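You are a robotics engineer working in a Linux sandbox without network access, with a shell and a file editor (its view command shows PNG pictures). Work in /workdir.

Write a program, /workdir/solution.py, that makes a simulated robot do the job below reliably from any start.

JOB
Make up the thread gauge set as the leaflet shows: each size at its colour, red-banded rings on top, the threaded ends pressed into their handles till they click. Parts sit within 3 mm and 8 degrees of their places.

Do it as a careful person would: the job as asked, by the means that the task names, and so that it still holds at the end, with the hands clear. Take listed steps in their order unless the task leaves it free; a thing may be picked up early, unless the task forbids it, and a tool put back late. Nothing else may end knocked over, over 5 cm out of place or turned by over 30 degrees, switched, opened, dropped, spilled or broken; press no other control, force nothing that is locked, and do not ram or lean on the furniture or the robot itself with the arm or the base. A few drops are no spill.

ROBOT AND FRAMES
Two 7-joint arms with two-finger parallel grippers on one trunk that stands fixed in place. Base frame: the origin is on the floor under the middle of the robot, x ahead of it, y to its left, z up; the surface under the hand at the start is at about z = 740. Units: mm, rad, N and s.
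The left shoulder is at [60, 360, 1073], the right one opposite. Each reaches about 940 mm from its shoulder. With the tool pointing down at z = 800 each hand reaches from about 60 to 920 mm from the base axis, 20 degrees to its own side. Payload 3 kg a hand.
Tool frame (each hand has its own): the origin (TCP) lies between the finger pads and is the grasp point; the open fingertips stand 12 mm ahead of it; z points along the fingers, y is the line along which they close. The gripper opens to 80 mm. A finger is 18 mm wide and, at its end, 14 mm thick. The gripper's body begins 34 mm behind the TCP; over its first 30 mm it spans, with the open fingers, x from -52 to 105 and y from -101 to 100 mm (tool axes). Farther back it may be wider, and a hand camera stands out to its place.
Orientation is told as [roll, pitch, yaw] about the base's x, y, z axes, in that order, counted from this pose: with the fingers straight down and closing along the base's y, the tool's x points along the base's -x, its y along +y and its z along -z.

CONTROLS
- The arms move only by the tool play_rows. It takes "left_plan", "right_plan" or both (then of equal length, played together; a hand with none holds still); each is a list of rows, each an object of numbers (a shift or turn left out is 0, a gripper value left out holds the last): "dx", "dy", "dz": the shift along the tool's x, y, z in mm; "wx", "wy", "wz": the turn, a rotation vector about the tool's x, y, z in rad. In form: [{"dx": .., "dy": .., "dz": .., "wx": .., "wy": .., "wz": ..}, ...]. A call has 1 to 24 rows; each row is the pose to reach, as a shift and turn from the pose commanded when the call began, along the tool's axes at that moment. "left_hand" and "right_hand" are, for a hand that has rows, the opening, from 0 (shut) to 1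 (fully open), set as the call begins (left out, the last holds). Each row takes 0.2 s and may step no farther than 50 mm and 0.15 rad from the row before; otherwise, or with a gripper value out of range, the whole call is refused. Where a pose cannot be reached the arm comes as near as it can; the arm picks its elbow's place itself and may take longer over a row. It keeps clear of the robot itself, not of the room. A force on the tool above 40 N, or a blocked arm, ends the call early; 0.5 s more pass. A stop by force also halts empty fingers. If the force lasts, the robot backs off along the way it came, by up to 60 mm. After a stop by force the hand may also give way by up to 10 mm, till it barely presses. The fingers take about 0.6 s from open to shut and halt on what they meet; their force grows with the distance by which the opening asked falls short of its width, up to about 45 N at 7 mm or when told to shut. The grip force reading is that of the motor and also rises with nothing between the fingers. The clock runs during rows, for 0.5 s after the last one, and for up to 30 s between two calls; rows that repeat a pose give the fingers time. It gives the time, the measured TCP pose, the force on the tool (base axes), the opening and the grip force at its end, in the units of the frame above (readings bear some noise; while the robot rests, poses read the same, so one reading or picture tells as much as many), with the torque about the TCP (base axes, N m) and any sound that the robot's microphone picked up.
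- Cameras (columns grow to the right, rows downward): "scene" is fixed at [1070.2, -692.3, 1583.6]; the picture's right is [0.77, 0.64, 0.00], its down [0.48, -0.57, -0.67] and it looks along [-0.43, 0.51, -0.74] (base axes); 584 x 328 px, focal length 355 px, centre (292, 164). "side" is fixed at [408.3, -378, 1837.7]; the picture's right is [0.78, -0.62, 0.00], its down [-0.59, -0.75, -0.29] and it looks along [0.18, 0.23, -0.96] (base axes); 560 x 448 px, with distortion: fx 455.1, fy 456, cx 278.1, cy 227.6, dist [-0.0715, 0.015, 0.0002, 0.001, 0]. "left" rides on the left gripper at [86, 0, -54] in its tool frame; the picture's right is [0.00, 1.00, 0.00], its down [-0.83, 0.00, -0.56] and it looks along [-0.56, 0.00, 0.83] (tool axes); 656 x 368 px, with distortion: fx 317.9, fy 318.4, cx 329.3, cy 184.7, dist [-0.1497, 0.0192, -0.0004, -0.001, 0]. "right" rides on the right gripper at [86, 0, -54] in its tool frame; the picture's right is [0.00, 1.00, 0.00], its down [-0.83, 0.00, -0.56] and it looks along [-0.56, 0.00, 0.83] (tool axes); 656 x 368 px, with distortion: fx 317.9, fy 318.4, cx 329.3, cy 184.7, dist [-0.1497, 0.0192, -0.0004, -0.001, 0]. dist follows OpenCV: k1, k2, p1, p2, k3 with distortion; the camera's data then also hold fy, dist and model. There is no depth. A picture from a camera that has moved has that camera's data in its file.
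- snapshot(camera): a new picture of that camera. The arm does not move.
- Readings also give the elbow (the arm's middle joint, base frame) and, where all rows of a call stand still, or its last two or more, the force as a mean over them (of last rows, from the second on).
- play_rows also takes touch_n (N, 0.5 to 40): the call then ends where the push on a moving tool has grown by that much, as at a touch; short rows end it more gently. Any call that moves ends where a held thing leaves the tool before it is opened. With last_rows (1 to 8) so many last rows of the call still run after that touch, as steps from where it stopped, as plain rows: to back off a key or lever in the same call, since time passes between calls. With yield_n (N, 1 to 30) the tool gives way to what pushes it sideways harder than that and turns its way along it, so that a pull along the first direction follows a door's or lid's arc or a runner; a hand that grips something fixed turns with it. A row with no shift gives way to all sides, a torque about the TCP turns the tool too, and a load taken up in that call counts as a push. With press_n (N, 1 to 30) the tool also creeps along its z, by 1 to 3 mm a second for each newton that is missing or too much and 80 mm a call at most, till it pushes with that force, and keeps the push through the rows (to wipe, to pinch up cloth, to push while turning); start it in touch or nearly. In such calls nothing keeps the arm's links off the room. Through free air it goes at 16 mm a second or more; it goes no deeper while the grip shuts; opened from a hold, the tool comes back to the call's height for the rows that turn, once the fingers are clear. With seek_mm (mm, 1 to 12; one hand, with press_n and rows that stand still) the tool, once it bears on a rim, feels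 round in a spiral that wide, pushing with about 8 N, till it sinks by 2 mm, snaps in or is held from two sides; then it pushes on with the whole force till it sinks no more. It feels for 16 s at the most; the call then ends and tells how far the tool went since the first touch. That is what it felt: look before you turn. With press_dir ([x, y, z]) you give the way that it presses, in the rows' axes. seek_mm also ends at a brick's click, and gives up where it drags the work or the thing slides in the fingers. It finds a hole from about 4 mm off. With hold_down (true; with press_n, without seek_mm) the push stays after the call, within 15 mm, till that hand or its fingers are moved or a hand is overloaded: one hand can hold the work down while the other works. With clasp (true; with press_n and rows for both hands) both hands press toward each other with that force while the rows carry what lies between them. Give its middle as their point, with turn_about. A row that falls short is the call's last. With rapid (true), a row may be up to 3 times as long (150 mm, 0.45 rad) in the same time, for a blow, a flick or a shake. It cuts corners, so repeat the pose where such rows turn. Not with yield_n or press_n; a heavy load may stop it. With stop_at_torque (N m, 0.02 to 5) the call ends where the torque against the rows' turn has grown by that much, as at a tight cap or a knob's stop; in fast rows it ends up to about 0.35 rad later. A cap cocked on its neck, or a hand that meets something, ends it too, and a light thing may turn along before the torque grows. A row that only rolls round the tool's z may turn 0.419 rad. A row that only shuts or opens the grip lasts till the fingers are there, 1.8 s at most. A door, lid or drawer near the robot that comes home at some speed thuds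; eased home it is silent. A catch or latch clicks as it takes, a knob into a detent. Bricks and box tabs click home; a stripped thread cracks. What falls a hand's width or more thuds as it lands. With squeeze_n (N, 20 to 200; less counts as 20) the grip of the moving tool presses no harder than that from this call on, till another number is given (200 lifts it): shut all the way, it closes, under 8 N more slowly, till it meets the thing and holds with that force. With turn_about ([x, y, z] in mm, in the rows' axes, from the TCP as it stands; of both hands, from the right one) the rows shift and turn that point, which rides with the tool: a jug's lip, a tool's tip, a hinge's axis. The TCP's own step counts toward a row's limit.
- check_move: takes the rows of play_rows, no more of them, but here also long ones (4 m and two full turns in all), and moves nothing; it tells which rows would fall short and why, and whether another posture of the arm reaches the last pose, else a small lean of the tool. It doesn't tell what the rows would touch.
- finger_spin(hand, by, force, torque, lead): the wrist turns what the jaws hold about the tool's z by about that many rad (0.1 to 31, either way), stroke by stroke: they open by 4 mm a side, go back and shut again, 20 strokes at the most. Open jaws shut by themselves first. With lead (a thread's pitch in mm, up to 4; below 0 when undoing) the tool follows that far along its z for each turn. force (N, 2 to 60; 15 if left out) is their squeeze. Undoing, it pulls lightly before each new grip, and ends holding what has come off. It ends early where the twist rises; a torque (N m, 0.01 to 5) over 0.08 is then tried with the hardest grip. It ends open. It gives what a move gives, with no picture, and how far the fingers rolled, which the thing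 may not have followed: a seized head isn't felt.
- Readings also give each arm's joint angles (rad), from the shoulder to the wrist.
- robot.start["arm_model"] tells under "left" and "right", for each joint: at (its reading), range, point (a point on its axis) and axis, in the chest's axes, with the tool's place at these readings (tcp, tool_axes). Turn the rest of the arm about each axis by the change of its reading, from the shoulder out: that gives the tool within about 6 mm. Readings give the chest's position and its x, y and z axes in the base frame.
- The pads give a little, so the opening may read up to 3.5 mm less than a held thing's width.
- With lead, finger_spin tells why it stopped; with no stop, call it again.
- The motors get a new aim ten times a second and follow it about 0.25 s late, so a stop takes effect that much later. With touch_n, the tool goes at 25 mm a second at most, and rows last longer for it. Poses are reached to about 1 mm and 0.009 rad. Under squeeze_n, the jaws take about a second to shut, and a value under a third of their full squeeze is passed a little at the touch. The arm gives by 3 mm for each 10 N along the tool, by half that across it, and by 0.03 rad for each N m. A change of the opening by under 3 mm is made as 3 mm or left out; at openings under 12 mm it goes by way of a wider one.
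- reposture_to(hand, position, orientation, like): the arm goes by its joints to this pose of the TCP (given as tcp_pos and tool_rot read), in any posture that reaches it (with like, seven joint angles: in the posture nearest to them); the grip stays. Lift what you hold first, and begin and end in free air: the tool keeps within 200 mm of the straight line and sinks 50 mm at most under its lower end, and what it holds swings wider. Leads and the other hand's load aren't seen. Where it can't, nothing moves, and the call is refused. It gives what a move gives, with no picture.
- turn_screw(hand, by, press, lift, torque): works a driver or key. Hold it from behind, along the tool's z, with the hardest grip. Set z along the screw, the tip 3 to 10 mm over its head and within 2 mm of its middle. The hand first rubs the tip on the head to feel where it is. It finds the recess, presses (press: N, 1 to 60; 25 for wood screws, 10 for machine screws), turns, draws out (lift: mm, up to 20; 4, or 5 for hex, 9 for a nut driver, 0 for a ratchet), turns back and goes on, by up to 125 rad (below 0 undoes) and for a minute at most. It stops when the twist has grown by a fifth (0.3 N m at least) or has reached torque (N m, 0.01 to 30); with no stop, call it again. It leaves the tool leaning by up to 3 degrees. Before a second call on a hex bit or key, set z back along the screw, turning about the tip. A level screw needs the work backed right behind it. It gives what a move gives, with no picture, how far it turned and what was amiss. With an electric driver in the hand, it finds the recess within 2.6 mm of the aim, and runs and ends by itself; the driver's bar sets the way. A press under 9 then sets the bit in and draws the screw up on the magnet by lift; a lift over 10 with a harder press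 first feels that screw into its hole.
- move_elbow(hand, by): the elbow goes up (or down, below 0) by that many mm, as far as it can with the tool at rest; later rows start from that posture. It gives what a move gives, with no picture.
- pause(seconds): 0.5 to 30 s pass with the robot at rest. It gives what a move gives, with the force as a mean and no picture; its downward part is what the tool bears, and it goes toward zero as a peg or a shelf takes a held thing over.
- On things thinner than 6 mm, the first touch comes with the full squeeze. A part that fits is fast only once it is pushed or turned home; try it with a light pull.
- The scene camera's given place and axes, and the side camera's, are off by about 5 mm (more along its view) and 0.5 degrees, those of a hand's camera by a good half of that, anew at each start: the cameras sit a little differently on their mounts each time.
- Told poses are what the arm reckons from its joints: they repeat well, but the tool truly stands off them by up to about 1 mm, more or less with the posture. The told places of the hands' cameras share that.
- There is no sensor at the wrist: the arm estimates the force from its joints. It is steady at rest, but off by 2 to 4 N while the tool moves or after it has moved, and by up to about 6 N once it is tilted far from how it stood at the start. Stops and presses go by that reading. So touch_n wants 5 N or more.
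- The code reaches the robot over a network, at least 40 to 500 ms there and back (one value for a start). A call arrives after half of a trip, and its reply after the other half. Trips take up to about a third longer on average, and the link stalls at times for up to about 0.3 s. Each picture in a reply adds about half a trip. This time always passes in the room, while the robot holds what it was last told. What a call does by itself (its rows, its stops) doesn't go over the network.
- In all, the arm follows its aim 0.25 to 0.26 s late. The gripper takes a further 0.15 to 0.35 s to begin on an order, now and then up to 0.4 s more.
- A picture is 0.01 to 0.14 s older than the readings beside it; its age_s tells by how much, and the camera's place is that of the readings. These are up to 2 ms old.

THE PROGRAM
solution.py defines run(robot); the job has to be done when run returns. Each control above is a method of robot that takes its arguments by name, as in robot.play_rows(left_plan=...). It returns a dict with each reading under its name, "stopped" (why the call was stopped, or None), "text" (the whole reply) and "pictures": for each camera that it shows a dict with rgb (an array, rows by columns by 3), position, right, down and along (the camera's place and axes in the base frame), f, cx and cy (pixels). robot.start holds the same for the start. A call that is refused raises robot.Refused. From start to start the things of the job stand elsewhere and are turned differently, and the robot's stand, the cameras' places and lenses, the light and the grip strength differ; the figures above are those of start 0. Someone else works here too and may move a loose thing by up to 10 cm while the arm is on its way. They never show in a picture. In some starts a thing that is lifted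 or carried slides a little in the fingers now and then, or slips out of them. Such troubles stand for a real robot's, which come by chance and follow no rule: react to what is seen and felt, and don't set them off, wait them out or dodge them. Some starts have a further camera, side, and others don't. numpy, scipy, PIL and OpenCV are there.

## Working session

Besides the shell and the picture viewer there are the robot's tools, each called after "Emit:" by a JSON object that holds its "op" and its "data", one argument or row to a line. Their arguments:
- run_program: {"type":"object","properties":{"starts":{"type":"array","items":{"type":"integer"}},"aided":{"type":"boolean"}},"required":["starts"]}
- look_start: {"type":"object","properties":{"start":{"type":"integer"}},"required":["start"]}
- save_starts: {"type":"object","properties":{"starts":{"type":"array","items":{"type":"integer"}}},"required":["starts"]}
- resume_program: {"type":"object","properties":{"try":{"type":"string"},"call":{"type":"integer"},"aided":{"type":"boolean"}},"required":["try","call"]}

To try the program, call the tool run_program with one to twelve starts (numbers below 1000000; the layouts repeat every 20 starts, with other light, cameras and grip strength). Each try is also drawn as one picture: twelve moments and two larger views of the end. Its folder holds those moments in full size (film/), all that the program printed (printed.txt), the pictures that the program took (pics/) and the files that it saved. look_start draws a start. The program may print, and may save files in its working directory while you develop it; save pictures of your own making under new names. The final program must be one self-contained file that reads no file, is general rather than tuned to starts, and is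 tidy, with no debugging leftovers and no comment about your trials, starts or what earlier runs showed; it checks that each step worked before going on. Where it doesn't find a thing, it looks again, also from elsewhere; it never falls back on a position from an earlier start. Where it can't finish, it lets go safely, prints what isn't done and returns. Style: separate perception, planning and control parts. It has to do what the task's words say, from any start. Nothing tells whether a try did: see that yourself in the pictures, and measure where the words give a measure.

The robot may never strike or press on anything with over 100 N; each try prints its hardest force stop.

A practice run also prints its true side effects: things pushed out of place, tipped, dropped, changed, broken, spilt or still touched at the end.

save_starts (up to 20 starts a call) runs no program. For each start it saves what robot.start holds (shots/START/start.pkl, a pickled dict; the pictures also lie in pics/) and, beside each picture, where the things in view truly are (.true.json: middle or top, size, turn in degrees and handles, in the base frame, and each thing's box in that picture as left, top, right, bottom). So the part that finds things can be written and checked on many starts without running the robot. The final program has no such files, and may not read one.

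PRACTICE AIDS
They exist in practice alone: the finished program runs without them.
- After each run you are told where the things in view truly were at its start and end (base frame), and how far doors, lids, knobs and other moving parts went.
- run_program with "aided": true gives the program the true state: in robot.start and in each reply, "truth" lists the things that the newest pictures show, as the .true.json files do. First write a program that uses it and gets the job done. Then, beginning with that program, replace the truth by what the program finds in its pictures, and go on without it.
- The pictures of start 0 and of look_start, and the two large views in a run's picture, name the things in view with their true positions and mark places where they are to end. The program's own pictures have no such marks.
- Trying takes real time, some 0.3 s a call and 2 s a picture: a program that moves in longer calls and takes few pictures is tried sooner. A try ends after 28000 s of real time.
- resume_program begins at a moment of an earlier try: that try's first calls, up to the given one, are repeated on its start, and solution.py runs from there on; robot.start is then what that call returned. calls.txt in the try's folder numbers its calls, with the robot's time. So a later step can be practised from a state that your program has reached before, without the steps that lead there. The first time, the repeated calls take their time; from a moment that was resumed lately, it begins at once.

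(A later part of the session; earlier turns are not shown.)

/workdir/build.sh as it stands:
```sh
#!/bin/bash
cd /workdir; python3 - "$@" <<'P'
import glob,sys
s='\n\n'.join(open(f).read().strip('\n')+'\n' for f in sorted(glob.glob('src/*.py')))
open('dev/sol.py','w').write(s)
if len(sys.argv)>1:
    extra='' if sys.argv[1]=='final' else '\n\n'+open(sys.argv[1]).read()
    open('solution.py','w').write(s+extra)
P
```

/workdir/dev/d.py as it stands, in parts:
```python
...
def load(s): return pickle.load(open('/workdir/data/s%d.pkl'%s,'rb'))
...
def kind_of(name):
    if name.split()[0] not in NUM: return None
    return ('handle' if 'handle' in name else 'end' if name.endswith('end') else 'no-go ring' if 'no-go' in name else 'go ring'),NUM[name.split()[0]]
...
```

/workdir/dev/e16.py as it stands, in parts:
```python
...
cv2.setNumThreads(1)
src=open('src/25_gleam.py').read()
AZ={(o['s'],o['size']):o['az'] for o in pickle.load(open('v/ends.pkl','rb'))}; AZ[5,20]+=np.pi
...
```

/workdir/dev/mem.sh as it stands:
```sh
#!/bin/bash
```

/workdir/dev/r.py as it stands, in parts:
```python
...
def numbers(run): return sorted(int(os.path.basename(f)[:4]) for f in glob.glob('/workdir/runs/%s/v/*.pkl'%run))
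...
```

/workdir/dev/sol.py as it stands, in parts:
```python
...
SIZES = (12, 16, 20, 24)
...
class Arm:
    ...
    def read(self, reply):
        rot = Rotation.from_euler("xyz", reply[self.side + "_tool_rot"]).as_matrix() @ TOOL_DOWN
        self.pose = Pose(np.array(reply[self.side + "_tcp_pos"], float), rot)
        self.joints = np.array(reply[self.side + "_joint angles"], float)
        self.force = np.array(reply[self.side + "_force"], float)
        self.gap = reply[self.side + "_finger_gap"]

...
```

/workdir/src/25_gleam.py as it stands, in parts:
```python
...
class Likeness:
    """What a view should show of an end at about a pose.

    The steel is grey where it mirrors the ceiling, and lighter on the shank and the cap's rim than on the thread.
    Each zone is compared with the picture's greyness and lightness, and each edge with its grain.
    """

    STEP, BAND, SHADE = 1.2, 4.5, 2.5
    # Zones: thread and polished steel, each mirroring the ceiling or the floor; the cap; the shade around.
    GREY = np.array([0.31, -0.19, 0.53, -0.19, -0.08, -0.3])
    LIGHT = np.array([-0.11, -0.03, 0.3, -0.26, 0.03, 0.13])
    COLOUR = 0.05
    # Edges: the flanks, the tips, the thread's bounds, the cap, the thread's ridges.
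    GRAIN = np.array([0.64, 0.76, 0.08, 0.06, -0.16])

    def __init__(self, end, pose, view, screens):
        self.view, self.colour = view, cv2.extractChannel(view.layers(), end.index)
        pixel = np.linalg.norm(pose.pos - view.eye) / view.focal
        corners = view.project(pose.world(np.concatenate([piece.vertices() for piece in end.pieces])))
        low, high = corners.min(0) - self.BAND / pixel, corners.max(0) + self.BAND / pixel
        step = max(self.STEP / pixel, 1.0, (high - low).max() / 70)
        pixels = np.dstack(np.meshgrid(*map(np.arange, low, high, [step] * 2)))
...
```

```bash
cd /workdir && cat src/70_hands.py src/80_job.py; cat dev/t_log.py; cat dev/r.py; cat dev/ctx.sh
```

```text
# ======================================================================================
# Control: looking, picking, putting and pressing
# ======================================================================================

class Setback(Exception):
    """A step didn't work out; the hand is empty again."""


class Hands:
    """The steps that the job is made of. Each checks its own outcome."""

    TOUCH = 8.0

    def __init__(self, rig, scene):
        self.rig, self.scene = rig, scene

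    # ---- getting about

    def travel(self, arm, goal, gap=None, load=NO_LOAD, terrain=None):
        terrain = terrain or Terrain(self.scene)
        for _ in range(3):
            waypoints = flight(arm, terrain, goal, max(arm.gap, gap or 0), load)
            if gap is not None and not arm.is_at(waypoints[0]):
                self.rig.move(arm, waypoints[0])
            if self.rig.move(arm, *waypoints, gap=gap):
                return True
            if self.rig.stopped and len(load) and arm.gap < 2:
                break
            self.rig.raise_elbow(arm)
        return False

    def park(self, arm):
        spot = Pose(np.array([380, 470 * arm.chain.sign, 1060.0]), TOOL_DOWN)
        if not arm.is_at(spot, 20, 0.3):
            self.travel(arm, spot, 80)
            self.rig.raise_elbow(arm)

    def look_at(self, arm, point, distance=190, **angles):
        terrain = Terrain(self.scene)
        self.park(self.rig.other(arm))
        for goal in viewpoints(arm, terrain, point, distance, **angles)[:3]:
            if self.travel(arm, goal, 80, terrain=terrain):
                break
        self.rig.raise_elbow(arm)
        return self.rig.look(arm)

    def overview(self, x=420, pitch=0.25):
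        """One picture of the whole table from each hand."""
        routes = {}
        for arm in self.rig.arms:
            raised = Pose(np.r_[arm.pose.pos[:2], max(arm.pose.pos[2], 1060)], arm.pose.rot)
            routes[arm] = arm.route([raised, Pose(np.array([x, 200 * arm.chain.sign, 1150.0]), oriented([0, pitch, 0], 0))], rest=1)
        self.rig.play(routes, 80)
        return [self.rig.look(arm) for arm in self.rig.arms]

    def sweep(self, spots, pitch):
        """Pictures of spots in the stand's frame, by the left hand, and of their mirror images, by the right."""
        terrain, views = Terrain(self.scene), []
        for x, y in spots:
            routes = {}
            for arm in self.rig.arms:
                goals = viewpoints(arm, terrain, self.scene.stand.world((x, y * arm.chain.sign, MAT_Z)), 270, pitch)
                if goals:
                    routes[arm] = arm.route(flight(arm, terrain, goals[0], 80), rest=1)
            if routes:
                self.rig.play(routes, 80)
            views += [self.rig.look(arm) for arm in routes]
        return views

    def lower(self, arm, goal, slack):
        """Goes down to a pose, feeling for contact. True if it got within slack of it."""
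        for force in (self.TOUCH, self.TOUCH + 3):
            self.rig.move(arm, goal, step=10, touch_n=force)
            if arm.pose.pos[2] - goal.pos[2] < slack:
                return True
        return False

    def withdraw(self, arm, least=35):
        self.rig.move(arm, hover_over(Terrain(self.scene), arm.pose, arm.gap, least), step=25)

    # ---- picking

    def approach(self, part, plan, views):
        """Hovers over the grasp and looks once more. True if the part lies as the plan has it."""
        arm, planned, terrain = plan.arm, part.pose, Terrain(self.scene)
        self.park(self.rig.other(arm))
        if not self.travel(arm, hover_over(terrain, part.pose * plan.grasp, plan.opening, 40), plan.opening, terrain=terrain):
            part.failed_grasps.append(plan.grasp)
            raise Setback("the arm didn't get above it")
        view = self.rig.look(arm)
        if not self.scene.review(part, [view]):
            raise Setback("it has been moved")
        if np.linalg.norm(part.pose.pos - planned.pos) < 5:
            self.scene.refit(part, [view, *views])
        part.pose = Pose(part.pose.pos, respun(part, part.pose.rot, planned.rot))
        off = offset(part.pose, planned)
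        return np.linalg.norm(off[:3]) < 3 and np.linalg.norm(off[3:]) < 0.1

    def pick(self, part, plan):
        """Takes the part from the hover, and gives the tool's pose in the part's frame."""
        arm, goal = plan.arm, part.pose * plan.grasp
        self.rig.move(arm, Pose(np.r_[goal.pos[:2], arm.pose.pos[2] - 8], goal.rot))
        if not self.lower(arm, goal, 1.5):
            part.failed_grasps.append(plan.grasp)
            self.withdraw(arm)
            raise Setback("the fingers met something on the way down")
        self.rig.grip(arm, 0)
        short = (part.pose.inverse() * arm.pose).pos - plan.grasp.pos
        grasp = plan.grasp.shifted(short - plan.grasp.rot[:, 1] * (short @ plan.grasp.rot[:, 1]))
        felt = arm.gap
        if not -3.2 < felt - plan.width < 1.5 + 0.16 * plan.width * (part.kind == "handle"):
            self.rig.grip(arm, plan.opening)
            self.withdraw(arm)
            if not (abs(plan.width - part.width) < 0.1 and self.scene.take_for_other_size(part, felt)):
                part.failed_grasps.append(plan.grasp)
            raise Setback(f"the fingers shut to {felt:.0f} mm instead of {plan.width:.0f} mm")
        self.rig.move(arm, arm.pose.shifted(24 * UP), step=8)
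        part.pose = None
        self.check_hold(arm, felt)
        return grasp

    def check_hold(self, arm, width):
        if arm.gap < 0.8 * width - 1:
            self.withdraw(arm)
            raise Setback("it slipped out of the fingers")

    # ---- putting

    def carry(self, part, plan, grasp, least):
        """Brings the held part above its target."""
        arm, width, terrain = plan.arm, plan.arm.gap, Terrain(self.scene)
        load = grasp.local(np.concatenate([piece.skin(5) for piece in part.pieces if piece.high - piece.low > 1]))
        arrived = self.travel(arm, hover_over(terrain, plan.target * grasp, width, least, load), load=load, terrain=terrain)
        self.check_hold(arm, width)
        return arrived

    def release(self, part, plan, grasp):
        part.pose = plan.arm.pose * grasp.inverse()
        self.rig.grip(plan.arm, plan.arm.gap + 2 * RELEASE_PLAY + 1)
        self.withdraw(plan.arm)

    def set_down(self, part, plan, grasp):
        """Lays the held part on a free spot."""
        self.carry(part, plan, grasp, 20)
        self.lower(plan.arm, plan.target * grasp, 2.0)
        self.release(part, plan, grasp)

    def sight_in(self, part, plan, grasp):
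        """Sees from the hover how the part is held and where its seat is; gives the new grasp and target."""
        arm, scene = plan.arm, self.scene
        view, spin = self.rig.look(arm), scene.seat_of(part).rot.T @ plan.target.rot
        grasp = held_as(part, grasp, view)
        carried = part.body(arm.pose * grasp.inverse())
        scene.refit_stand([view], [carried])
        if part.kind == "end":
            scene.refit_seated(scene.part("handle", part.index), [view], [carried])
        seat = scene.seat_of(part)
        return grasp, Pose(seat.pos, seat.rot @ spin)

    def insert(self, part, plan, grasp):
        """Lowers the held part onto its peg or into its hole, and lets go. False if it doesn't go in."""
        arm, entry = plan.arm, part.entry()
        for _ in range(2):
            if not self.carry(part, plan, grasp, entry + 15):
                return False
            width = arm.gap
            grasp, target = self.sight_in(part, plan, grasp)
            goal = target * grasp
            above = goal.shifted((entry + 5) * UP)
            self.rig.move(arm, above)
            if not arm.is_at(above, 0.4, 0.006):
                self.rig.move(arm, above)
            self.rig.move(arm, goal, step=10, touch_n=self.TOUCH)
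            if arm.pose.pos[2] - goal.pos[2] > 1.5:
                self.rig.press(arm, 9)
            if arm.pose.pos[2] - goal.pos[2] > 0.6 * entry:
                self.rig.press(arm, 10, seek_mm=6)
            self.check_hold(arm, width)
            if arm.pose.pos[2] - goal.pos[2] < 0.6 * entry:
                self.release(part, plan, grasp)
                return True
            self.rig.move(arm, arm.pose.shifted(15 * UP), step=8)
        return False

    def press_home(self, arm, end):
        """Presses an end into its handle with the shut fingers. True once it has clicked or sits fully down."""
        top = self.scene.stand.world(end.seat())[2] + end.length / 2
        home = pressing_pose(arm, Terrain(self.scene, end), np.r_[end.pose.world(end.length / 2 * UP)[:2], top])
        if home is None or not self.travel(arm, home.shifted(22 * UP), 0):
            return False
        self.rig.heard = ""
        self.rig.move(arm, home, step=10, touch_n=self.TOUCH)
        for force in (20, 30, 30):
            self.rig.press(arm, force, 8)
            if "snap" in self.rig.heard or "click" in self.rig.heard or arm.pose.pos[2] < home.pos[2] + 1.0:
                break
        proud = arm.pose.pos[2] - home.pos[2]
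        self.rig.move(arm, home.shifted(35 * UP), step=12)
        return -4 < proud < 2
# ======================================================================================
# The job
# ======================================================================================

class Job:
    """Puts the parts in place stage by stage, and does over what didn't work."""

    MOST_SETBACKS = 8
    SWEEPS = (((-140, 190), (-140, 430), (0, 430), (120, 420), (120, 190), (0, 190)),
              ((-200, 180), (-190, 350), (-150, 520), (40, 520), (190, 480), (170, 310), (170, 170), (60, 290), (-60, 290), (-40, 160)))

    def __init__(self, robot):
        self.rig, self.scene = Rig(robot), Scene()
        self.hands = Hands(self.rig, self.scene)
        self.calibrated = False

    def survey(self):
        """Finds the stand and all loose parts, looking again from elsewhere for those that don't show."""
        scene = self.scene
        for x, pitch in ((420, 0.25), (520, 0.15), (340, 0.4)):
            views = self.hands.overview(x, pitch)
            stand = find_stand(views)
            if stand:
                break
        else:
            return False
        scene.move_stand(stand)
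        scene.leaflet = scene.leaflet or find_leaflet(views, stand)
        for spots, pitch in zip(self.SWEEPS, (0.3, 0.5)):
            views += self.hands.sweep(spots, pitch)
            if not self.calibrated:
                self.calibrate(views)
            scene.refit_stand(views[2:])
            scene.survey(views)
            if all(part.pose for part in scene.parts):
                break
        return True

    def calibrate(self, views):
        for arm in self.rig.arms:
            own = [view for view in views if view.arm is arm]
            greys = np.array([view.finger_colour() for view in own])
            arm.balance = np.median(greys[:, 1:2] / greys, 0).astype(np.float32)
            stand, arm.mount = calibrate(self.scene.fixture(), own[1:])
            self.scene.move_stand(stand)
            for view in own:
                view.place(arm.mount)
        self.calibrated = True

    def next_part(self):
        """The part to do next: of the earliest stage, and lying ones first, as they need room at the stand."""
        def can_go_on(part):
            below = {"no-go ring": "go ring", "end": "handle"}.get(part.kind)
            return part.setbacks < self.MOST_SETBACKS and (below is None or self.scene.part(below, part.index).placed)

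        def rank(part):
            stands = part.pose is None or is_upright(part.pose)
            return KINDS.index(part.kind), part.setbacks, stands, part.index * (-1) ** KINDS.index(part.kind)

        return min(filter(can_go_on, self.scene.loose_parts()), key=rank, default=None)

    def nearer_arm(self, point):
        return self.rig.arms[int(self.scene.stand.local(point)[1] < 0)]

    def locate(self, part):
        """A close view that shows the part where the scene then has it."""
        for _ in range(3):
            if part.pose is None:
                self.survey()
            if part.pose is None:
                break
            view = self.hands.look_at(self.nearer_arm(part.pose.pos), part.pose.pos)
            if self.scene.review(part, [view]):
                return view
        raise Setback("it wasn't found")

    def choose(self, part, to_seat=True):
        """The best plan that the robot expects to reach."""
        plans = Mover(self.scene, part).plans(self.rig.arms, to_seat)
        for plan in plans[:25]:
            self.hands.park(self.rig.other(plan.arm))
            take, put = part.pose * plan.grasp, plan.target * plan.grasp
            if self.rig.reaches(plan.arm, [take.shifted(60 * UP), take, take.shifted(80 * UP), put.shifted(60 * UP), put]):
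                return plan
        return plans[0] if plans else None

    def take(self, part, to_seat=True):
        """Finds a part and picks it up; gives the plan and the tool's pose in the part's frame."""
        view = self.locate(part)
        for _ in range(3):
            plan = self.choose(part, to_seat)
            if plan is None:
                raise Setback("there is no room to take it")
            if self.hands.approach(part, plan, [view]):
                return plan, self.hands.pick(part, plan)
        raise Setback("its pose stayed uncertain")

    def put_in_place(self, part):
        for _ in range(3):
            plan, grasp = self.take(part)
            if plan.to_seat:
                break
            self.hands.set_down(part, plan, grasp)
        else:
            raise Setback("no grasp leads to its seat")
        if not self.hands.insert(part, plan, grasp):
            part.failed_grasps.append(plan.grasp)
            self.hands.set_down(part, laying_down(self.scene, part, plan, grasp), grasp)
            raise Setback("it didn't go in")
        if part.kind == "end" and not self.hands.press_home(plan.arm, part):
            raise Setback("it didn't click")
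        if not self.scene.refit_seated(part, [self.hands.look_at(plan.arm, part.pose.pos, 170)]):
            raise Setback("it doesn't sit right")
        part.placed = True

    def run(self):
        if not self.survey():
            print("Not done: the stand wasn't found.")
            return
        while part := self.next_part():
            try:
                self.put_in_place(part)
            except Setback as setback:
                part.setbacks += 1
                print(f"{part.name}: {setback}.")
        for arm in self.rig.arms:
            self.hands.park(arm)
        left = [part.name for part in self.scene.loose_parts()]
        print("Not done: " + ", ".join(left) + "." if left else "The set is made up.")


def run(robot):
    Job(robot).run()
# ---- development logging (not part of the final program)
import pickle,time,traceback,os,io
cv2.setNumThreads(1)
np.set_printoptions(precision=1,suppress=True,linewidth=200)
_NUM={'twelve':12,'sixteen':16,'twenty':20,'twenty-four':24,'yellow':12,'green':16,'blue':20,'purple':24}
def _name(n):
    if n.split()[0] not in _NUM: return n
    return 'M%d '%_NUM[n.split()[0]]+('handle' if 'handle' in n else 'end' if n.endswith('end') else 'no-go ring' if 'no-go' in n else 'go ring')
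class _Spy:
    def __init__(s,robot):
        s.r=robot; s.start=robot.start; s.Refused=robot.Refused; s.T={}; s.n=0; s.t0=time.time(); s.f=open('log.txt','w',buffering=1); s.pic=0; s.clock=0; s.see(robot.start)
    def see(s,o):
        for t in o.get('truth') or []: s.T[_name(t['name'])]=t
        s.clock=o.get('clock',s.clock)
    def __getattr__(s,k):
        def call(**kw):
            o=getattr(s.r,k)(**kw); s.see(o); s.n+=1; s.last=o
            if k=='check_move' and 'fall short' in o['text']: s.log('   check:',o['text'][:260].replace('\n',' '))
            if k not in('snapshot','check_move'):
                side='left' if 'left_plan' in kw or kw.get('hand')=='left' else 'right'
                opts={a:b for a,b in kw.items() if a in('touch_n','press_n','seek_mm','by')}
                if opts or o['stopped'] or o.get('heard') or 'short' in o['text']:
                    extra=[l for l in o['text'].split('\n') if 'short' in l or 'seek' in l or 'since' in l]
                    s.log('   ',k[:4],side[0],opts,np.array(o[side+'_tcp_pos']),'F',np.array(o[side+'_force']),'g',o[side+'_finger_gap'],(o['stopped'] or '')[:110],o.get('heard') or '',' '.join(extra)[:200])
            return o
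        return call
    def log(s,*a): print('%d %.0f'%(s.n,time.time()-s.t0),*a,file=s.f)
    def err(s,part,pose):
        t=s.T.get(part.name)
        if pose is None: return 'None'
        if t is None: return '%s t%.0f'%(pose.pos,np.degrees(tilt_of(pose)))
        return 'err %s t%.0f/%d'%(pose.pos-t['centre'],np.degrees(tilt_of(pose)),t['tilt'])
def _wrap(cls,name,after=None,before=None):
    f=getattr(cls,name) if cls else globals()[name]
    def g(*a,**k):
        if before: before(*a,**k)
        r=f(*a,**k)
        if after: after(r,*a,**k)
        return r
    if cls: setattr(cls,name,g)
    else: globals()[name]=g
def run(robot):
    S=_Spy(robot); J=Job(S); os.makedirs('v',exist_ok=True); sc=J.scene
    def dump(view,rig,arm):
        p=dict(S.last['pictures'][arm.side]); p['rgb']=cv2.imencode('.png',p['rgb'])[1]; view.n=S.n
        pickle.dump(dict(pic=p,side=arm.side,pose=arm.pose.__dict__,gap=arm.gap,mount=arm.mount.__dict__,balance=arm.balance,truth=dict(S.T),joints=arm.joints,
            stand=sc.stand and sc.stand.__dict__,parts={q.name:(q.pose and q.pose.__dict__,q.placed) for q in sc.parts}),open('v/%04d.pkl'%S.n,'wb'))
    _wrap(Rig,'look',dump)
    _wrap(Scene,'survey',lambda r,*a:S.log('SURVEY',sc.stand.pos,[(p.name,round(p.score,2),S.err(p,p.pose)) for p in sc.loose_parts() if p.pose is None or p.score<LEAST_SCORE[p.kind]+.08 or p.name in S.T and np.linalg.norm(p.pose.pos-S.T[p.name]['centre'])>3]))
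    _wrap(Job,'put_in_place',before=lambda j,p:S.log('==',p.name,'clock',S.clock))
    _wrap(Scene,'review',lambda r,s,p,v:S.log('  review',r,'%.2f'%p.score,S.err(p,p.pose)))
    def plan(r,j,p,*a):
        if r: t=r.target*r.grasp; S.log('  plan',r.arm.side,'seat' if r.to_seat else 'ASIDE','c%.1f b%.0f o%.1f w%.1f h%.0f az%.0f'%(r.cost,np.degrees(np.arctan2(r.grasp.rot[2,0],-r.grasp.rot[2,2])),(r.opening-r.width)/2,r.width,r.grasp.pos[2],np.degrees(np.arctan2(t.rot[1,0],t.rot[0,0]))))
    _wrap(Job,'choose',plan)
    _wrap(Hands,'approach',lambda r,h,p,*a:S.log('  approach',r,'%.2f'%p.score,S.err(p,p.pose)))
    _wrap(Hands,'pick',lambda r,h,p,pl:S.log('  picked gap',pl.arm.gap,'q',pl.arm.joints))
    def sighted(r,h,p,pl,g):
        a=pl.arm; d=r[0].inverse().pos-g.inverse().pos
        S.log('  sight_in shift',d,'rot',np.degrees(rotvec_of(r[0].rot.T@g.rot)),S.err(p,a.pose*r[0].inverse()),'goal',(r[1]*r[0]).pos,'stand',sc.stand.pos,'q',a.joints)
        pickle.dump(dict(part=p.name,grasp=g.__dict__,new=r[0].__dict__,target=r[1].__dict__),open('v/%04d.in'%S.n,'wb'))
    _wrap(Hands,'sight_in',sighted)
    _wrap(Scene,'refit_seated',lambda r,s,p,*a:S.log('  seated',p.name,r,'%.2f'%p.score,p.pose.pos-sc.stand.world(p.seat()),S.err(p,p.pose),'yaw',S.T.get(p.name,{}).get('yaw')))
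    _wrap(Hands,'press_home',lambda r,h,a,p:S.log('  pressed',r,repr(J.rig.heard)))
    init=Setback.__init__
    def said(e,m): init(e,m); S.log('  SETBACK',m)
    Setback.__init__=said
    try: J.run()
    except Exception: S.log(traceback.format_exc()); print('CRASH')
    S.log('END',S.clock)
# offline helpers for logged runs
import sys,pickle,glob,os; sys.path.insert(0,'/workdir/dev')
from d import *
def rec(run,n): return pickle.load(open('/workdir/runs/%s/v/%04d.pkl'%(run,n),'rb'))
def numbers(run): return sorted(int(os.path.basename(f)[:4]) for f in glob.glob('/workdir/runs/%s/v/*.pkl'%run))
def view(run,n):
    R=rec(run,n); p=dict(R['pic']); p['rgb']=cv2.imdecode(p['rgb'],1)
    a=types.SimpleNamespace(side=R['side'],pose=Pose(**R['pose']),gap=R['gap'],mount=Pose(**R['mount']),balance=R['balance'])
    v=View(p,a); v.R=R; v.n=n; v.run=run; return v
def scene_of(v):
    sc=Scene(); sc.stand=Pose(**v.R['stand'])
    for p in sc.parts:
        po,pl=v.R['parts'][p.name]; p.pose=po and Pose(**po); p.placed=pl
    return sc
def named(sc,name): return next(p for p in sc.parts if p.name==name)
def crop(v,pt,h=50,zoom=3,bodies=()):
    im=draw(v,bodies,around(v,np.array(pt,float),h),zoom)
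    cv2.putText(im,'%s/%d'%(v.run[-7:].replace('start',''),v.n),(3,14),0,.45,(0,255,255),1); return im
def sheet(ims,cols,fn):
    h=max(i.shape[0] for i in ims); w=max(i.shape[1] for i in ims)
    out=np.zeros((h*((len(ims)+cols-1)//cols),w*cols,3),np.uint8)
    for k,i in enumerate(ims): out[k//cols*h:k//cols*h+i.shape[0],k%cols*w:k%cols*w+i.shape[1]]=i
    cv2.imwrite('/workdir/v/'+fn,out)
RUNS=sorted(os.path.basename(d) for d in glob.glob('/workdir/runs/0*') if int(os.path.basename(d)[:3])>=14 and os.path.exists(d+'/v'))
def true_stand(R0,run):
    import re
    m=re.search(r'SURVEY \[ *([-\d.]+) +([-\d.]+)',open('/workdir/runs/%s/log.txt'%run).read())
    return np.array([round((float(m[1])-10)/50)*50+10,round((float(m[2])-15)/50)*50+15,0.])
try: MOUNTS=pickle.load(open('/workdir/v/mounts2.pkl','rb'))
except Exception: MOUNTS={}
_view=view
def view(run,n):
    v=_view(run,n)
    if run in MOUNTS:
        m=MOUNTS[run][v.R['side']]; v.arm.mount=Pose(m[0],m[1]); v.arm.balance=m[2]; v.place(v.arm.mount)
    return v
#!/bin/bash
# usage: ctx.sh run pattern before after [max]
grep -v "check:" /workdir/runs/$1/log.txt | sed 's/stopped in row \([0-9]*\) ([a-z]* hand): the force on the tool changed.*/TOUCH/; s/; the commanded.*//' | grep -m${5:-1} -B${3:-6} -A${4:-0} -E "$2" | sed "s,\(.\) q \[.*,\1,; s, stand \[.*,,; s,play ,,; s,stopped in row . (.* hand): ,," | cut -c1-150
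```

View /workdir/start0/pics/000_side.png

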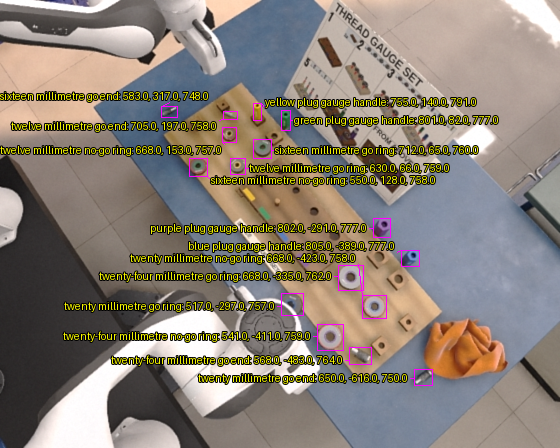

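```bash
cd /workdir && cat dev/d.py; ls runs; ls dev; cat dev/e24.py dev/e25.py; ls v | head -80; ps aux | grep -c mem.sh
```

```text
import sys,pickle; sys.path.insert(0,'/workdir/dev')
import numpy as np, cv2
from mont import mont
def load(s): return pickle.load(open('/workdir/data/s%d.pkl'%s,'rb'))
import types
exec(open('/workdir/dev/sol.py').read())
np.set_printoptions(precision=2,suppress=True,linewidth=200)
def views_of(D,mounts=None):
    arms={s:types.SimpleNamespace(side=s,mount=mounts[s] if mounts else Pose(np.zeros(3),np.eye(3)),balance=np.ones(3,np.float32)) for s in('left','right')}
    for s,a in arms.items():
        c=np.median([np.median(np.r_[l['pic']['rgb'][335:355,95:125].reshape(-1,3),l['pic']['rgb'][335:355,535:565].reshape(-1,3)],0)/np.median(np.r_[l['pic']['rgb'][335:355,95:125].reshape(-1,3),l['pic']['rgb'][335:355,535:565].reshape(-1,3)],0)[1] for l in D['log'] if l['side']==s],0)
        a.balance=(1/c).astype(np.float32)
    V=[]
    for l in D['log']:
        a=arms[l['side']]; a.pose=Pose(l['pos'],l['rot']); a.gap=l['gap']; v=View(l['pic'],a); v.tag=l['tag']; v.side=l['side']; V.append(v)
    return V
def draw(v,bodies,box=None,zoom=3,screens=()):
    im=np.clip(v.rgb*v.arm.balance,0,255).astype(np.uint8)[...,::-1]
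    if box is None: box=(0,0,*v.SIZE)
    x0,y0,x1,y1=[int(b) for b in box]
    M=np.array([[zoom,0,-x0*zoom],[0,zoom,-y0*zoom]],float)
    im=cv2.warpAffine(im,M,(int((x1-x0)*zoom),int((y1-y0)*zoom)),flags=cv2.INTER_CUBIC)
    for b in bodies:
        o=Outline(b,v,[*v.fingers,*screens],2.0)
        if not len(o.points): continue
        for u,t in zip((o.pixels-[x0,y0])*zoom,o.trust/(1+(o.misses/1.3)**4)): cv2.circle(im,tuple((u*8).round().astype(int)),8,(0,255*t,255*(1-t)),-1,cv2.LINE_AA,3)
    return im
def around(v,p,h=60):
    u=v.project(p); return (u[0]-h,u[1]-h,u[0]+h,u[1]+h)
def grid(im,xs,ys,step=10):
    from cam import grid as g
    return g(np.clip(im,0,255).astype(np.uint8),xs,ys,step)
NUM={'twelve':0,'sixteen':1,'twenty':2,'twenty-four':3,'yellow':0,'green':1,'blue':2,'purple':3}
def kind_of(name):
    if name.split()[0] not in NUM: return None
    return ('handle' if 'handle' in name else 'end' if name.endswith('end') else 'no-go ring' if 'no-go' in name else 'go ring'),NUM[name.split()[0]]
def calibrated(s):
    M=pickle.load(open('/workdir/v/mounts1.pkl','rb'))[s]; D=load(s)
    return D,views_of(D,{k:Pose(*M[k][:2]) for k in M}),Pose(*M['right'][2:])
002_start1
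003_start0
004_start0
005_start11
006_start11
007_start0
007_start16
008_start0
008_start1
008_start10
008_start11
008_start2
008_start3
008_start4
008_start5
008_start6
008_start7
008_start8
008_start9
009_start12
009_start13
009_start14
009_start15
009_start16
009_start17
009_start18
009_start19
010_start11
011_start11
012_start11
013_start11
013_start17
014_start11
015_start0
015_start1
015_start2
015_start3
015_start4
015_start5
016_start10
016_start12
016_start13
016_start6
016_start7
016_start8
016_start9
__pycache__
ba.py
cam.py
ctx.sh
d.py
e1.py
e10.py
e11.py
e12.py
e13.py
e14.py
e15.py
e16.py
e17.py
e18.py
e19.py
e2.py
e20.py
e21.py
e22.py
e23.py
e24.py
e25.py
e26.py
e27.py
e3.py
e4.py
e5.py
e6.py
e7.py
e8.py
e9.py
edges.py
mem.sh
mont.py
newend.py
old_gleam.py
probe.py
r.py
sol.py
t0.py
t_end.py
t_end2.py
t_log.py
t_survey.py
t_tip.py
# features for training
from r import *
import time,itertools
exec(open('newend.py').read())
D=pickle.load(open('/workdir/v/ends.pkl','rb')); rng=np.random.default_rng(0)
D.sort(key=lambda d:d[:2]); out=[]; t0=time.time()
def offs(rot,state,n,s,a):
    o=np.zeros((n,6))
    if state=='lying': o[:,:2]=rng.normal(0,s,(n,2)); o[:,5]=rng.normal(0,a,n)
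    else: o[:,:2]=rng.normal(0,s,(n,2)); o[:,3:5]=rng.normal(0,a*.5,(n,2))
    return o
for (run,n),G in itertools.groupby(D,lambda d:d[:2]):
    v=view(run,n); sc=scene_of(v)
    for _,_,i,c,axis,state,dist in G:
        end=Part('end',i); rot=frame(axis,UP if state=='lying' else [1,0,0]); pose=Pose(c.astype(float),rot)
        scr=sc.screens([v],c,named(sc,end.name))
        scr=[b for b in scr if b.clearance(c[None])[0]>0 or len(b.pieces)!=4 or b.pieces[0].colour!=STEEL or state=='seated' and b.pieces[1].colour==RED]
        L=Likeness(end,pose,v,scr)
        if L.shown<(.7 if state=='lying' else .3): continue
        near=np.r_[np.zeros((1,6)),offs(rot,state,24,.8,.015)]
        far=offs(rot,state,110,4.5,.16); far[:40,:3]*=.6; far[40:70,3:]*=.2
        err=np.sqrt((far[:,:3]**2).sum(1)+((far[:,3:]*18)**2).sum(1)); far=far[err>2.8]
        wrong=[]
        for j,flip in [(i,1)]+[(j,0) for j in (i-1,i+1) if 0<=j<4]:
            if flip and state!='lying': continue
            p2=Pose(pose.pos+UP*(SIZES[j]-SIZES[i])/(2 if state=='lying' else 4),turn_z(np.pi*flip)@rot)
            L2=Likeness(Part('end',j),p2,v,scr)
            if L2.shown>.2: wrong.append(L2.features(offs(rot,state,40,1.5+flip,.02)))
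        out.append(dict(key=(run,n,i,state,dist),shown=L.shown,pos=L.features(near),far=L.features(far),off=far,wrong=wrong,elev=unit(v.eye-c)@axis))
print(len(out),time.time()-t0)
pickle.dump(out,open('/workdir/v/feat.pkl','wb'))
import pickle,numpy as np,os,sys
from scipy.optimize import minimize
from scipy.special import logsumexp,expit
np.set_printoptions(precision=2,suppress=True,linewidth=200)
F=pickle.load(open('/workdir/v/feat.pkl','rb'))
NEG=pickle.load(open('/workdir/v/neg.pkl','rb')) if os.path.exists('/workdir/v/neg.pkl') else None
K=F[0]['pos'].shape[1]
P=np.array([f['pos'] for f in F]); M=230
N=np.zeros((len(F),M,K)); mask=np.full((len(F),M),-99.)
for k,f in enumerate(F):
    x=np.concatenate([f['far'],*f['wrong']])[:M]; N[k,:len(x)]=x; mask[k,:len(x)]=0
T=25
def loss(w,use):
    w=w*use; sp=T*P@w[:K]; sn=T*N@w[:K]+mask
    lp,ln=logsumexp(sp,1),logsumexp(sn,1)
    gp=(np.exp(sp-lp[:,None])[...,None]*P).sum(1); gn=(np.exp(sn-ln[:,None])[...,None]*N).sum(1)
    d=ln-lp; s=expit(d); L=np.log1p(np.exp(np.minimum(d,3))).mean()+np.maximum(d-3,0).mean()*.3; s=np.where(d>3,.3,s)
    g=np.r_[T*(s[:,None]*(gn-gp)).mean(0),0]
    if NEG is not None:
        a=lp-np.log(25)-T*w[K]; b=T*(NEG@w[:K]-w[K])
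        L+=np.logaddexp(0,-a).mean()+np.logaddexp(0,b).mean()*3
        g+=-T*(expit(-a)[:,None]*np.c_[gp,-np.ones(len(a))]).mean(0)+3*T*(expit(b)[:,None]*np.c_[NEG,-np.ones(len(b))]).mean(0)
    return L+.02*(w[:K]**2).sum(),(g+.04*np.r_[w[:K],0])*use
def report(w):
    w,th=w[:K],w[K]
    for st in('lying','up','seated','held'):
        G=[f for f in F if f['key'][3]==st]
        p=np.array([(f['pos']@w).max() for f in G]); fa=np.array([(f['far']@w).max() for f in G]); wr=np.array([max([(x@w).max() for x in f['wrong']],default=-9) for f in G])
        print(st,len(G),'score pct',np.percentile(p,[1,5,25,50,90]),'far wins %.3f wrong wins %.3f'%((fa>p).mean(),(wr>p).mean()))
    if NEG is not None: print('th %.2f neg pct'%th,np.percentile(NEG@w,[50,90,99,99.9]))
use=np.ones(K+1)
for a in sys.argv[1:]: use[int(a)]=0
r=minimize(loss,np.r_[np.zeros(K),.5],args=(use,),jac=True,method='L-BFGS-B'); w=r.x*use
print('loss %.3f'%r.fun,'steel',w[:6],'light',w[6:12],'rest',w[12:]); report(w); np.save('/workdir/v/w.npy',w[:K])
C.pkl
S.pkl
a.png
b.png
c.png
ends.pkl
feat.pkl
mem.txt
mounts0.pkl
mounts1.pkl
mounts2.pkl
neg.pkl
o0.txt
o1.txt
o2.txt
scene0.pkl
scene1.pkl
scene10.pkl
scene11.pkl
scene12.pkl
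scene13.pkl
scene14.pkl
scene15.pkl
scene16.pkl
scene17.pkl
scene18.pkl
scene19.pkl
scene2.pkl
scene3.pkl
scene4.pkl
scene5.pkl
scene6.pkl
scene7.pkl
scene8.pkl
scene9.pkl
views11.pkl
w.npy
2
```

```bash
cd /workdir && pkill -f mem.sh; python3 - <<'P'
import re
s=open('src/25_gleam.py').read()
s=s.replace("[0.31, -0.19, 0.53, -0.19, -0.08, -0.3]","[0.01, -0.01, 0.57, -0.18, -0.16, -0.34]").replace("[-0.11, -0.03, 0.3, -0.26, 0.03, 0.13]","[-0.11, -0.29, 0.22, -0.25, -0.05, 0.11]").replace("COLOUR = 0.05","COLOUR = 0.14").replace("[0.64, 0.76, 0.08, 0.06, -0.16]","[0.42, 1.14, 0.2, -0.08, 0.14]")
open('src/25_gleam.py','w').write(s)
P
./build.sh; cd dev; python3 - <<'P'
from d import *
print(np.load('/workdir/v/w.npy'))
for s in range(20):
    D=load(s); T=D['truth']
    T=T.values() if isinstance(T,dict) else T
    out=[]
    for t in T:
        k=kind_of(t['name'])
        if k and (4<t['tilt']<87 or t['tilt']>93): out.append((SIZES[k[1]],k[0],t['tilt'],t['centre'][2]))
    print(s,out, sum(1 for t in T if kind_of(t['name']) and t['tilt']>60))
P
cat e17.py; cat e27.py
```

```text
[ 0.01 -0.01  0.57 -0.18 -0.16 -0.34 -0.11 -0.29  0.22 -0.25 -0.05  0.11  0.14  0.42  1.14  0.2  -0.08  0.14]
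0 [(20, 'go ring', 19, 757.0)] 4
1 [(12, 'go ring', 22, 753.0), (20, 'go ring', 14, 755.0), (24, 'no-go ring', 23, 757.0)] 5
2 [(20, 'go ring', 16, 756.0)] 4
3 [(12, 'go ring', 22, 753.0)] 4
4 [(24, 'no-go ring', 20, 756.0)] 6
5 [] 5
6 [] 3
7 [(20, 'go ring', 14, 755.0), (24, 'no-go ring', 24, 758.0), (24, 'handle', 5, 790.0)] 4
8 [(16, 'no-go ring', 32, 757.0), (24, 'no-go ring', 15, 754.0)] 4
9 [] 4
10 [(16, 'no-go ring', 22, 754.0), (20, 'go ring', 16, 756.0)] 2
11 [] 4
12 [(24, 'no-go ring', 21, 757.0)] 5
13 [(12, 'go ring', 19, 753.0)] 4
14 [(20, 'go ring', 19, 757.0)] 3
15 [(12, 'go ring', 23, 754.0)] 3
16 [(16, 'no-go ring', 32, 757.0), (16, 'handle', 69, 760.0), (20, 'go ring', 13, 755.0)] 5
17 [] 4
18 [(24, 'no-go ring', 15, 754.0)] 5
19 [(20, 'go ring', 16, 756.0)] 3
import sys,time; sys.path.insert(0,'dev')
from d import *
cv2.setNumThreads(1)
for s in map(int,sys.argv[1:]):
    D,V,stand=calibrated(s); t=time.time()
    p=find_stand([v for v in views_of(D) if v.tag=='over']); t1=time.time()-t
    S=Scene(); S.stand=stand; W=[v for v in V if v.tag in('survey','over')]; t=time.time()
    S.survey(W)
    L=S.leaflet; out=[]
    for n,tr in D['truth'].items():
        k=kind_of(n); pt=S.part(*k); c=np.array(tr['centre'])
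        if pt.pose is None: out.append(pt.name+' MISSING'); continue
        tilt=np.degrees(np.arccos(pt.pose.rot[2,2]))
        if np.linalg.norm(pt.pose.pos-c)>2.8 or abs(tilt-tr['tilt'])>4 or pt.sighting.score<LEAST_SCORE[pt.kind]+.06: out.append('%s %.2f %s t%d/%d'%(pt.name,pt.sighting.score,(pt.pose.pos-c).round(1),tilt,tr['tilt']))
    print(s,(p.pos-stand.pos).round(),'%.1f %.1f'%(t1,time.time()-t),L and (stand.local(L.pose.pos)[:2].round(),np.degrees(np.arctan2(-L.pose.rot[0,1],L.pose.rot[1,1])).round(1)),[stand.local(c.pose.pos)[:2].round() for c in S.cloths],out,flush=True)
    pickle.dump(dict(stand=stand.__dict__,leaflet=L.pose.__dict__,cloths=[([(q.corners,q.low,q.high,q.colour) for q in c.pieces],c.pose.__dict__) for c in S.cloths],parts=[p.pose and p.pose.__dict__ for p in S.parts]),open('v/scene%d.pkl'%s,'wb'))
from r import *
D=pickle.load(open('/workdir/v/ends.pkl','rb'))
for i in range(4):
    res=[]
    for run,n,j,c,ax,st,d in D:
        if j!=i or st not in('seated','up') or d>200: continue
        v=view(run,n); end=Part('end',i)
        if not best_views([v],c+20*UP): continue
        b=Body([end.pieces[3],column(.86*end.size,end.length/2-2,end.length/2,STEEL)][::-1],Pose(c.astype(float),np.eye(3)))
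        b.pose=align(b,[v],stiffness((2,2,.01),(1e-3,1e-3,1e-3)))
        o=Outline(b,v,v.fingers,3); k=(o.inner==i)&(o.trust>.5)
        if k.sum()>8: res.append(2*o.misses[k].mean()*np.linalg.norm(c+end.length/2*UP-v.eye)/v.focal+.72*end.size)
        if len(res)>25: break
    print(SIZES[i],len(res),np.percentile(res,[25,50,75]))
```

```bash
cd /workdir/dev && cat e23.py; cat e22.py; cat e26.py; python3 - <<'P'
from r import *
D=load(14); print([(l['tag'],l['side']) for l in D['log']]); print(list(D['truth'].values())[0]); print(D['origin'])
print(numbers('016_start13')[:30])
P
```

```text
# dataset of ends: (run, n, index, pos, axis, state)
from r import *
import collections
exec(open('old_gleam.py').read())
out=[]
for run in RUNS:
    N=numbers(run); epi=collections.defaultdict(list); seen=set()
    for n in N:
        R=rec(run,n); m=MOUNTS[run][R['side']]; tool=Pose(**R['pose']); cam=tool*Pose(m[0],m[1])
        for i,s in enumerate(SIZES):
            t=R['truth'].get('M%d end'%s)
            if not t: continue
            c=np.array(t['centre']); l=cam.local(c)
            if l[2]<40 or abs(l[0]/l[2])>1.0 or abs(l[1]/l[2])>.5 or np.linalg.norm(l)>380: continue
            key=(i,tuple(c),t['yaw'],t['tilt']); vk=(key,tuple((cam.pos/8).round()),tuple((cam.rot[:,2]*10).round()))
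            if vk in seen: continue
            seen.add(vk); epi[key].append((np.linalg.norm(l),n,np.linalg.norm(tool.pos-c)<30))
    for (i,c,yaw,tilt),L in epi.items():
        c=np.array(c); L.sort(); end=Part('end',i)
        if tilt<=2: axis=UP; state='held' if L[0][2] else 'seated' if c[2]>830 else 'up'
        elif abs(tilt-90)<=3 and not L[0][2]:
            V=best_views([view(run,n) for _,n,_ in L[:7]],c,7)
            if len(V)<2: continue
            az=np.radians(np.arange(0,360,2.)); sc=sum(f*s.mean()**3 for f,s in (gleam(end,np.tile(c,(180,1)),heading(az),v) for v in V))
            d=wrap(az[sc.argmax()]-np.radians(yaw+90),np.pi)
            if abs(d)>.14: continue
            axis=heading(az[sc.argmax()]-d); state='lying'
        else: continue
        out+=[(run,n,i,c,axis,state,d) for d,n,_ in L]
print(len(out),collections.Counter(o[5] for o in out))
pickle.dump(out,open('/workdir/v/ends.pkl','wb'))
# recalibrate logged runs
from r import *
import r
out={}
for run in RUNS:
    if int(run[:3])>16: continue
    N=numbers(run); V=[r._view(run,n) for n in N[:14]]; arms={}
    for v in V:
        a=arms.setdefault(v.R['side'],v.arm)
        if a is v.arm: a.mount=v.tool.inverse()*told_camera(v.R['pic']); a.told=a.mount
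        v.arm=a; v.place(a.mount)
    st=find_stand(V[:2]); ts=true_stand(0,run); out[run]={}; line=run
    for s,a in arms.items():
        own=[v for v in V if v.arm is a]
        g=np.array([v.finger_colour() for v in own]); a.balance=np.median(g[:,1:2]/g,0).astype(np.float32)
        ps=pad_shift(own[1:]); fx=Body(stand_pieces()+mat_pieces(),st)
        st,a.mount=calibrate(fx,own[1:]); d=a.told.inverse()*a.mount; fx.pose=st
        g=np.array([v.finger_colour() for v in own]); a.balance=np.median(g[:,1:2]/g,0).astype(np.float32)
        out[run][s]=(a.mount.pos,a.mount.rot,a.balance)
        line+=' | %s %s %s st %s ag %.2f'%(ps.round(1),d.pos.round(1),np.degrees(rotvec_of(d.rot)).round(1),(st.pos-ts).round(1),agreement(fx,own[1:]))
    print(line)
pickle.dump(out,open('/workdir/v/mounts2.pkl','wb'))
# mine negatives
from r import *
import time
rng=np.random.default_rng(int(sys.argv[1])); NEG=[]; top=[]; t0=time.time(); W=np.load('/workdir/v/w.npy')
Likeness.rate=lambda s,p:s.features(p)@W
for run in RUNS:
    N=numbers(run)
    for n in list(rng.choice(N[2:14],4,False))+[rng.choice(N[14:])]:
        v=view(run,n); sc=scene_of(view(run,N[15])); T=np.array([t['centre'] for k,t in v.R['truth'].items()])
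        mid=v.eye+v.camera.rot[:,2]*(750-v.eye[2])/v.camera.rot[2,2]
        o=Overhead([v],mid,np.array([170,230]))
        spots=[p for _,p in o.matches([column(10,-20,20,STEEL)],lying_rot(np.radians(np.arange(0,180,15))),np.array([749.,761]),0,22)]
        for sp in spots:
            if np.linalg.norm((T-sp.pos)[:,:2],axis=1).min()<30 or not best_views([v],sp.pos): continue
            for fl in(0,1):
                end=Part('end',rng.integers(4))
                g,held=resting_guesses(end,sc.stand,Pose(sp.pos,turn_z(np.pi*fl)@sp.rot))[0]
                p,s=align_end(end,g,[v],held,rounds=6); L=Likeness(end,p,v,())
                if L.shown>.7: NEG.append(L.features(stacked([p]))[0]); top.append((s,run,n,p.pos))
NEG=np.array(NEG); print(len(NEG),time.time()-t0,np.percentile(NEG@W,[50,90,99,100]))
if os.path.exists('/workdir/v/neg.pkl'): NEG=np.r_[NEG,pickle.load(open('/workdir/v/neg.pkl','rb'))]
pickle.dump(NEG,open('/workdir/v/neg.pkl','wb'))
top.sort(key=lambda t:-t[0]); sheet([crop(view(r_,n),p,40,1.8) for s,r_,n,p in top[:16]],8,'a.png')
[('over', 'left'), ('over', 'right'), ('survey', 'left'), ('survey', 'right'), ('survey', 'left'), ('survey', 'right'), ('survey', 'left'), ('survey', 'right'), ('survey', 'left'), ('survey', 'right'), ('calib', 'left'), ('calib', 'left'), ('calib', 'left'), ('calib', 'left'), ('green plug gauge handle', 'left'), ('yellow plug gauge handle', 'left'), ('sixteen millimetre go end', 'left'), ('twelve millimetre go end', 'left'), ('calib', 'right'), ('calib', 'right'), ('calib', 'right'), ('calib', 'right'), ('purple plug gauge handle', 'right'), ('blue plug gauge handle', 'right'), ('twenty millimetre go ring', 'right'), ('twenty millimetre go end', 'right'), ('twenty-four millimetre go end', 'right')]
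{'name': 'twelve millimetre go ring', 'centre': [348.0, 115.0, 747.0], 'size': [37.0, 37.0, 14.0], 'yaw': 10.0, 'tilt': 0, 'foot_top_z': [740.0, 754.0]}
[510. -85. 740.]
[2, 3, 5, 6, 8, 9, 11, 12, 14, 15, 17, 18, 20, 21, 23, 24, 26, 27, 29, 30, 32, 33, 35, 36, 38, 39, 41, 42, 44, 45]
```

```bash
cd /workdir && for r in runs/01[456]*; do echo $r $(grep -c . $r/log.txt) $(grep END $r/log.txt); grep SETBACK $r/log.txt | sed 's/^[0-9]* [0-9]* *SETBACK//' | sed 's/[0-9]\+/N/g' | sort | uniq -c; done
```

```text
runs/014_start11 208 384 1369 END 735.7
runs/015_start0 204 381 1251 END 616.0
runs/015_start1 269 562 2038 END 972.7
      1  it didn't go in
      1  it has been moved
      2  the fingers shut to N mm instead of N mm
      1  there is no room to take it
runs/015_start2 224 455 1762 END 832.3
      2  it slipped out of the fingers
runs/015_start3 275 639 1970 END 1159.8
      8  it has been moved
      2  it wasn't found
      1  its pose stayed uncertain
runs/015_start4 253 472 1533 END 746.1
      2  it has been moved
      1  it slipped out of the fingers
runs/015_start5 317 561 1922 END 1058.6
      2  it slipped out of the fingers
      6  its pose stayed uncertain
      1  the fingers shut to N mm instead of N mm
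runs/016_start10 241 429 2005 END 773.8
      1  it didn't go in
      1  it has been moved
runs/016_start12 228 421 1668 END 803.9
      1  it has been moved
      1  the fingers met something on the way down
runs/016_start13 287 914 2911 END 1708.8
      2  it has been moved
      2  it slipped out of the fingers
      6  it wasn't found
      1  the fingers shut to N mm instead of N mm
      8  there is no room to take it
runs/016_start6 257 461 1606 END 703.8
      1  the arm didn't get above it
      1  the fingers shut to N mm instead of N mm
runs/016_start7 291 491 1583 END 680.3
      2  it has been moved
      1  the arm didn't get above it
runs/016_start8 409 1380 4347 END 2401.3
      1  it didn't go in
      3  it doesn't sit right
      9  it has been moved
     14  it wasn't found
      1  its pose stayed uncertain
runs/016_start9 212 389 1496 END 746.0
      1  the fingers met something on the way down
```

```bash
cd /workdir && for r in 015_start2 015_start4 015_start5 016_start13; do echo "#### $r"; dev/ctx.sh $r slipped 4 4 5 | cut -c1-170; done
```

```text
#### 015_start2
49 170   review True 0.89 err [ 0.4 -1.3  0.3] t0/0
49 170   approach True 0.89 err [ 0.5 -0.7 -0.3] t1/0
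51 173     l {'touch_n': 8.0} [618.5 114.4 765.3] F [ 0.6 -1.7  0. ] g 61.0   
53 182     l {} [618.6 114.5 789.3] F [ 1.3 -1.5 -0.1] g 0.0 the held thing left the tool
54 184   SETBACK it slipped out of the fingers
54 184 == M20 go ring clock 102.2
57 191   review True 0.95 err [-0.9  0.  -0.4] t17/16
59 194   plan right seat c1.4 b12 o8.5 w52.3 h6 az180
61 197   review True 0.85 err [-0.2 -0.4 -0.3] t16/16
--
239 770   approach True 0.70 err [ 0.7  1.7 -0.4] t0/0
241 773     l {'touch_n': 8.0} [733.2  92.2 817.3] F [ 1.7 -0.4 -0.7] g 37.8   
243 786   picked gap 21.1
244 793     l {} [722.1  72.4 856.4] F [ 0.1 -0.8  1.2] g 0.0 the held thing left the tool
245 797   SETBACK it slipped out of the fingers
245 797 == M20 handle clock 439.3
249 807   review True 0.71 err [-1.7 -0.4  0.4] t1/0
250 809   plan right seat c0.9 b0 o8.5 w25.0 h28 az180
252 812   review True 0.84 err [-1.3 -0.3 -0.2] t1/0
#### 015_start4
345 1005   review True 0.67 err [ 0.2 -0.1  0. ] t90/90
345 1005   approach True 0.71 err [-0.3 -0.6  0. ] t90/90
347 1007     r {'touch_n': 8.0} [ 574.3 -414.4  768.3] F [ 1.5 -0.5 -0.5] g 36.8   
349 1023     r {} [ 573.9 -414.9  792.2] F [ 1.8 -0.6 -1.9] g 0.0 the held thing left the tool
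350 1028   SETBACK it slipped out of the fingers
350 1028 == M16 end clock 546.5
353 1034   review True 0.72 err [ 0.3 -2.8  0. ] t90/91
354 1035   plan left seat c3.9 b82 o8.5 w16.0 h14 az15
356 1038   review True 0.67 err [-1.5 -2.7  0. ] t90/91
#### 015_start5
90 292   approach True 0.90 err [-1.2 -0.4  0.4] t1/0
92 295     r {'touch_n': 8.0} [ 517.6 -185.1  765.9] F [ 1.5 -0.7  1. ] g 74.0   
94 304     r {} [ 517.6 -184.9  790.1] F [ 1.2 -1.1  0.9] g 46.9 the held thing left the tool
94 304   picked gap 46.9
96 308   SETBACK it slipped out of the fingers
96 308 == M24 go ring clock 175.1
117 365 SURVEY [509.5  15.1   0. ] [('M12 no-go ring', np.float64(0.9), 'err [-2.1  1.7  3.1] t0/0'), ('M16 no-go ring', np.float64(0.96), 'err [-2.1 
120 388   review True 0.99 err [-0.4 -0.9 -0.7] t0/0
121 390   plan right seat c0.7 b0 o8.5 w57.3 h4 az-60
--
418 1601   review True 0.53 err [-2.1 -0.9  0. ] t90/90
418 1601   approach True 0.55 err [-1.2  0.2  0. ] t90/90
420 1604     l {'touch_n': 8.0} [508.7 381.8 765. ] F [-0.8  0.  -0.9] g 23.6   
422 1619     l {} [508.6 382.2 788.7] F [-1.1 -0.4 -2. ] g 0.0 the held thing left the tool
423 1621   SETBACK it slipped out of the fingers
423 1621 == M12 end clock 791.7
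444 1659 SURVEY [509.3  15.3   0.4] []
447 1669   review True 0.69 err [-0.7  1.9  0. ] t90/90
448 1672   plan left ASIDE c9.0 b-90 o3.5 w40.0 h0 az129
#### 016_start13
548 1776   review True 0.81 err [-0.2 -0.5  0.4] t1/0
548 1776   approach True 0.71 err [ 0.  -0.5  0.1] t1/0
550 1779     l {'touch_n': 8.0} [704.7 119.7 820.3] F [-1.7 -0.2  0.6] g 38.0   
552 1793     l {} [704.8 119.7 844.4] F [-0.3  1.6 -0.8] g 0.0 the held thing left the tool
553 1794   SETBACK it slipped out of the fingers
553 1794 == M20 handle clock 1064.8
556 1801   review True 0.69 err [-0.7  0.2 -0.1] t1/0
557 1802   plan right seat c0.7 b0 o8.5 w25.0 h28 az-0
560 1809   review True 0.88 err [-0.1 -1.6  0.3] t1/0
--
658 2068   review True 0.83 err [-0.7 -0.2  0.3] t1/0
658 2068   approach True 0.71 err [-0.5 -0.2  0. ] t0/0
660 2071     l {'touch_n': 8.0} [705.6 119.7 819.1] F [-1.4  0.1 -0.1] g 37.6   
662 2083     l {} [704.6 119.3 842.7] F [-0.7 -1.   0.8] g 0.0 the held thing left the tool
663 2084   SETBACK it slipped out of the fingers
663 2084 == M16 handle clock 1251.6
684 2128 SURVEY [609.9 -85.2   0.3] [('M12 go ring', np.float64(0.57), 'err [-2.5 -1.1 -4.8] t1/19'), ('M20 end', np.float64(0.46), 'err [-255.1 -152.
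687 2143   review True 0.62 err [ 1.3  0.1 -0.3] t2/0
689 2146   plan left seat c0.9 b0 o8.5 w21.0 h28 az-180
```

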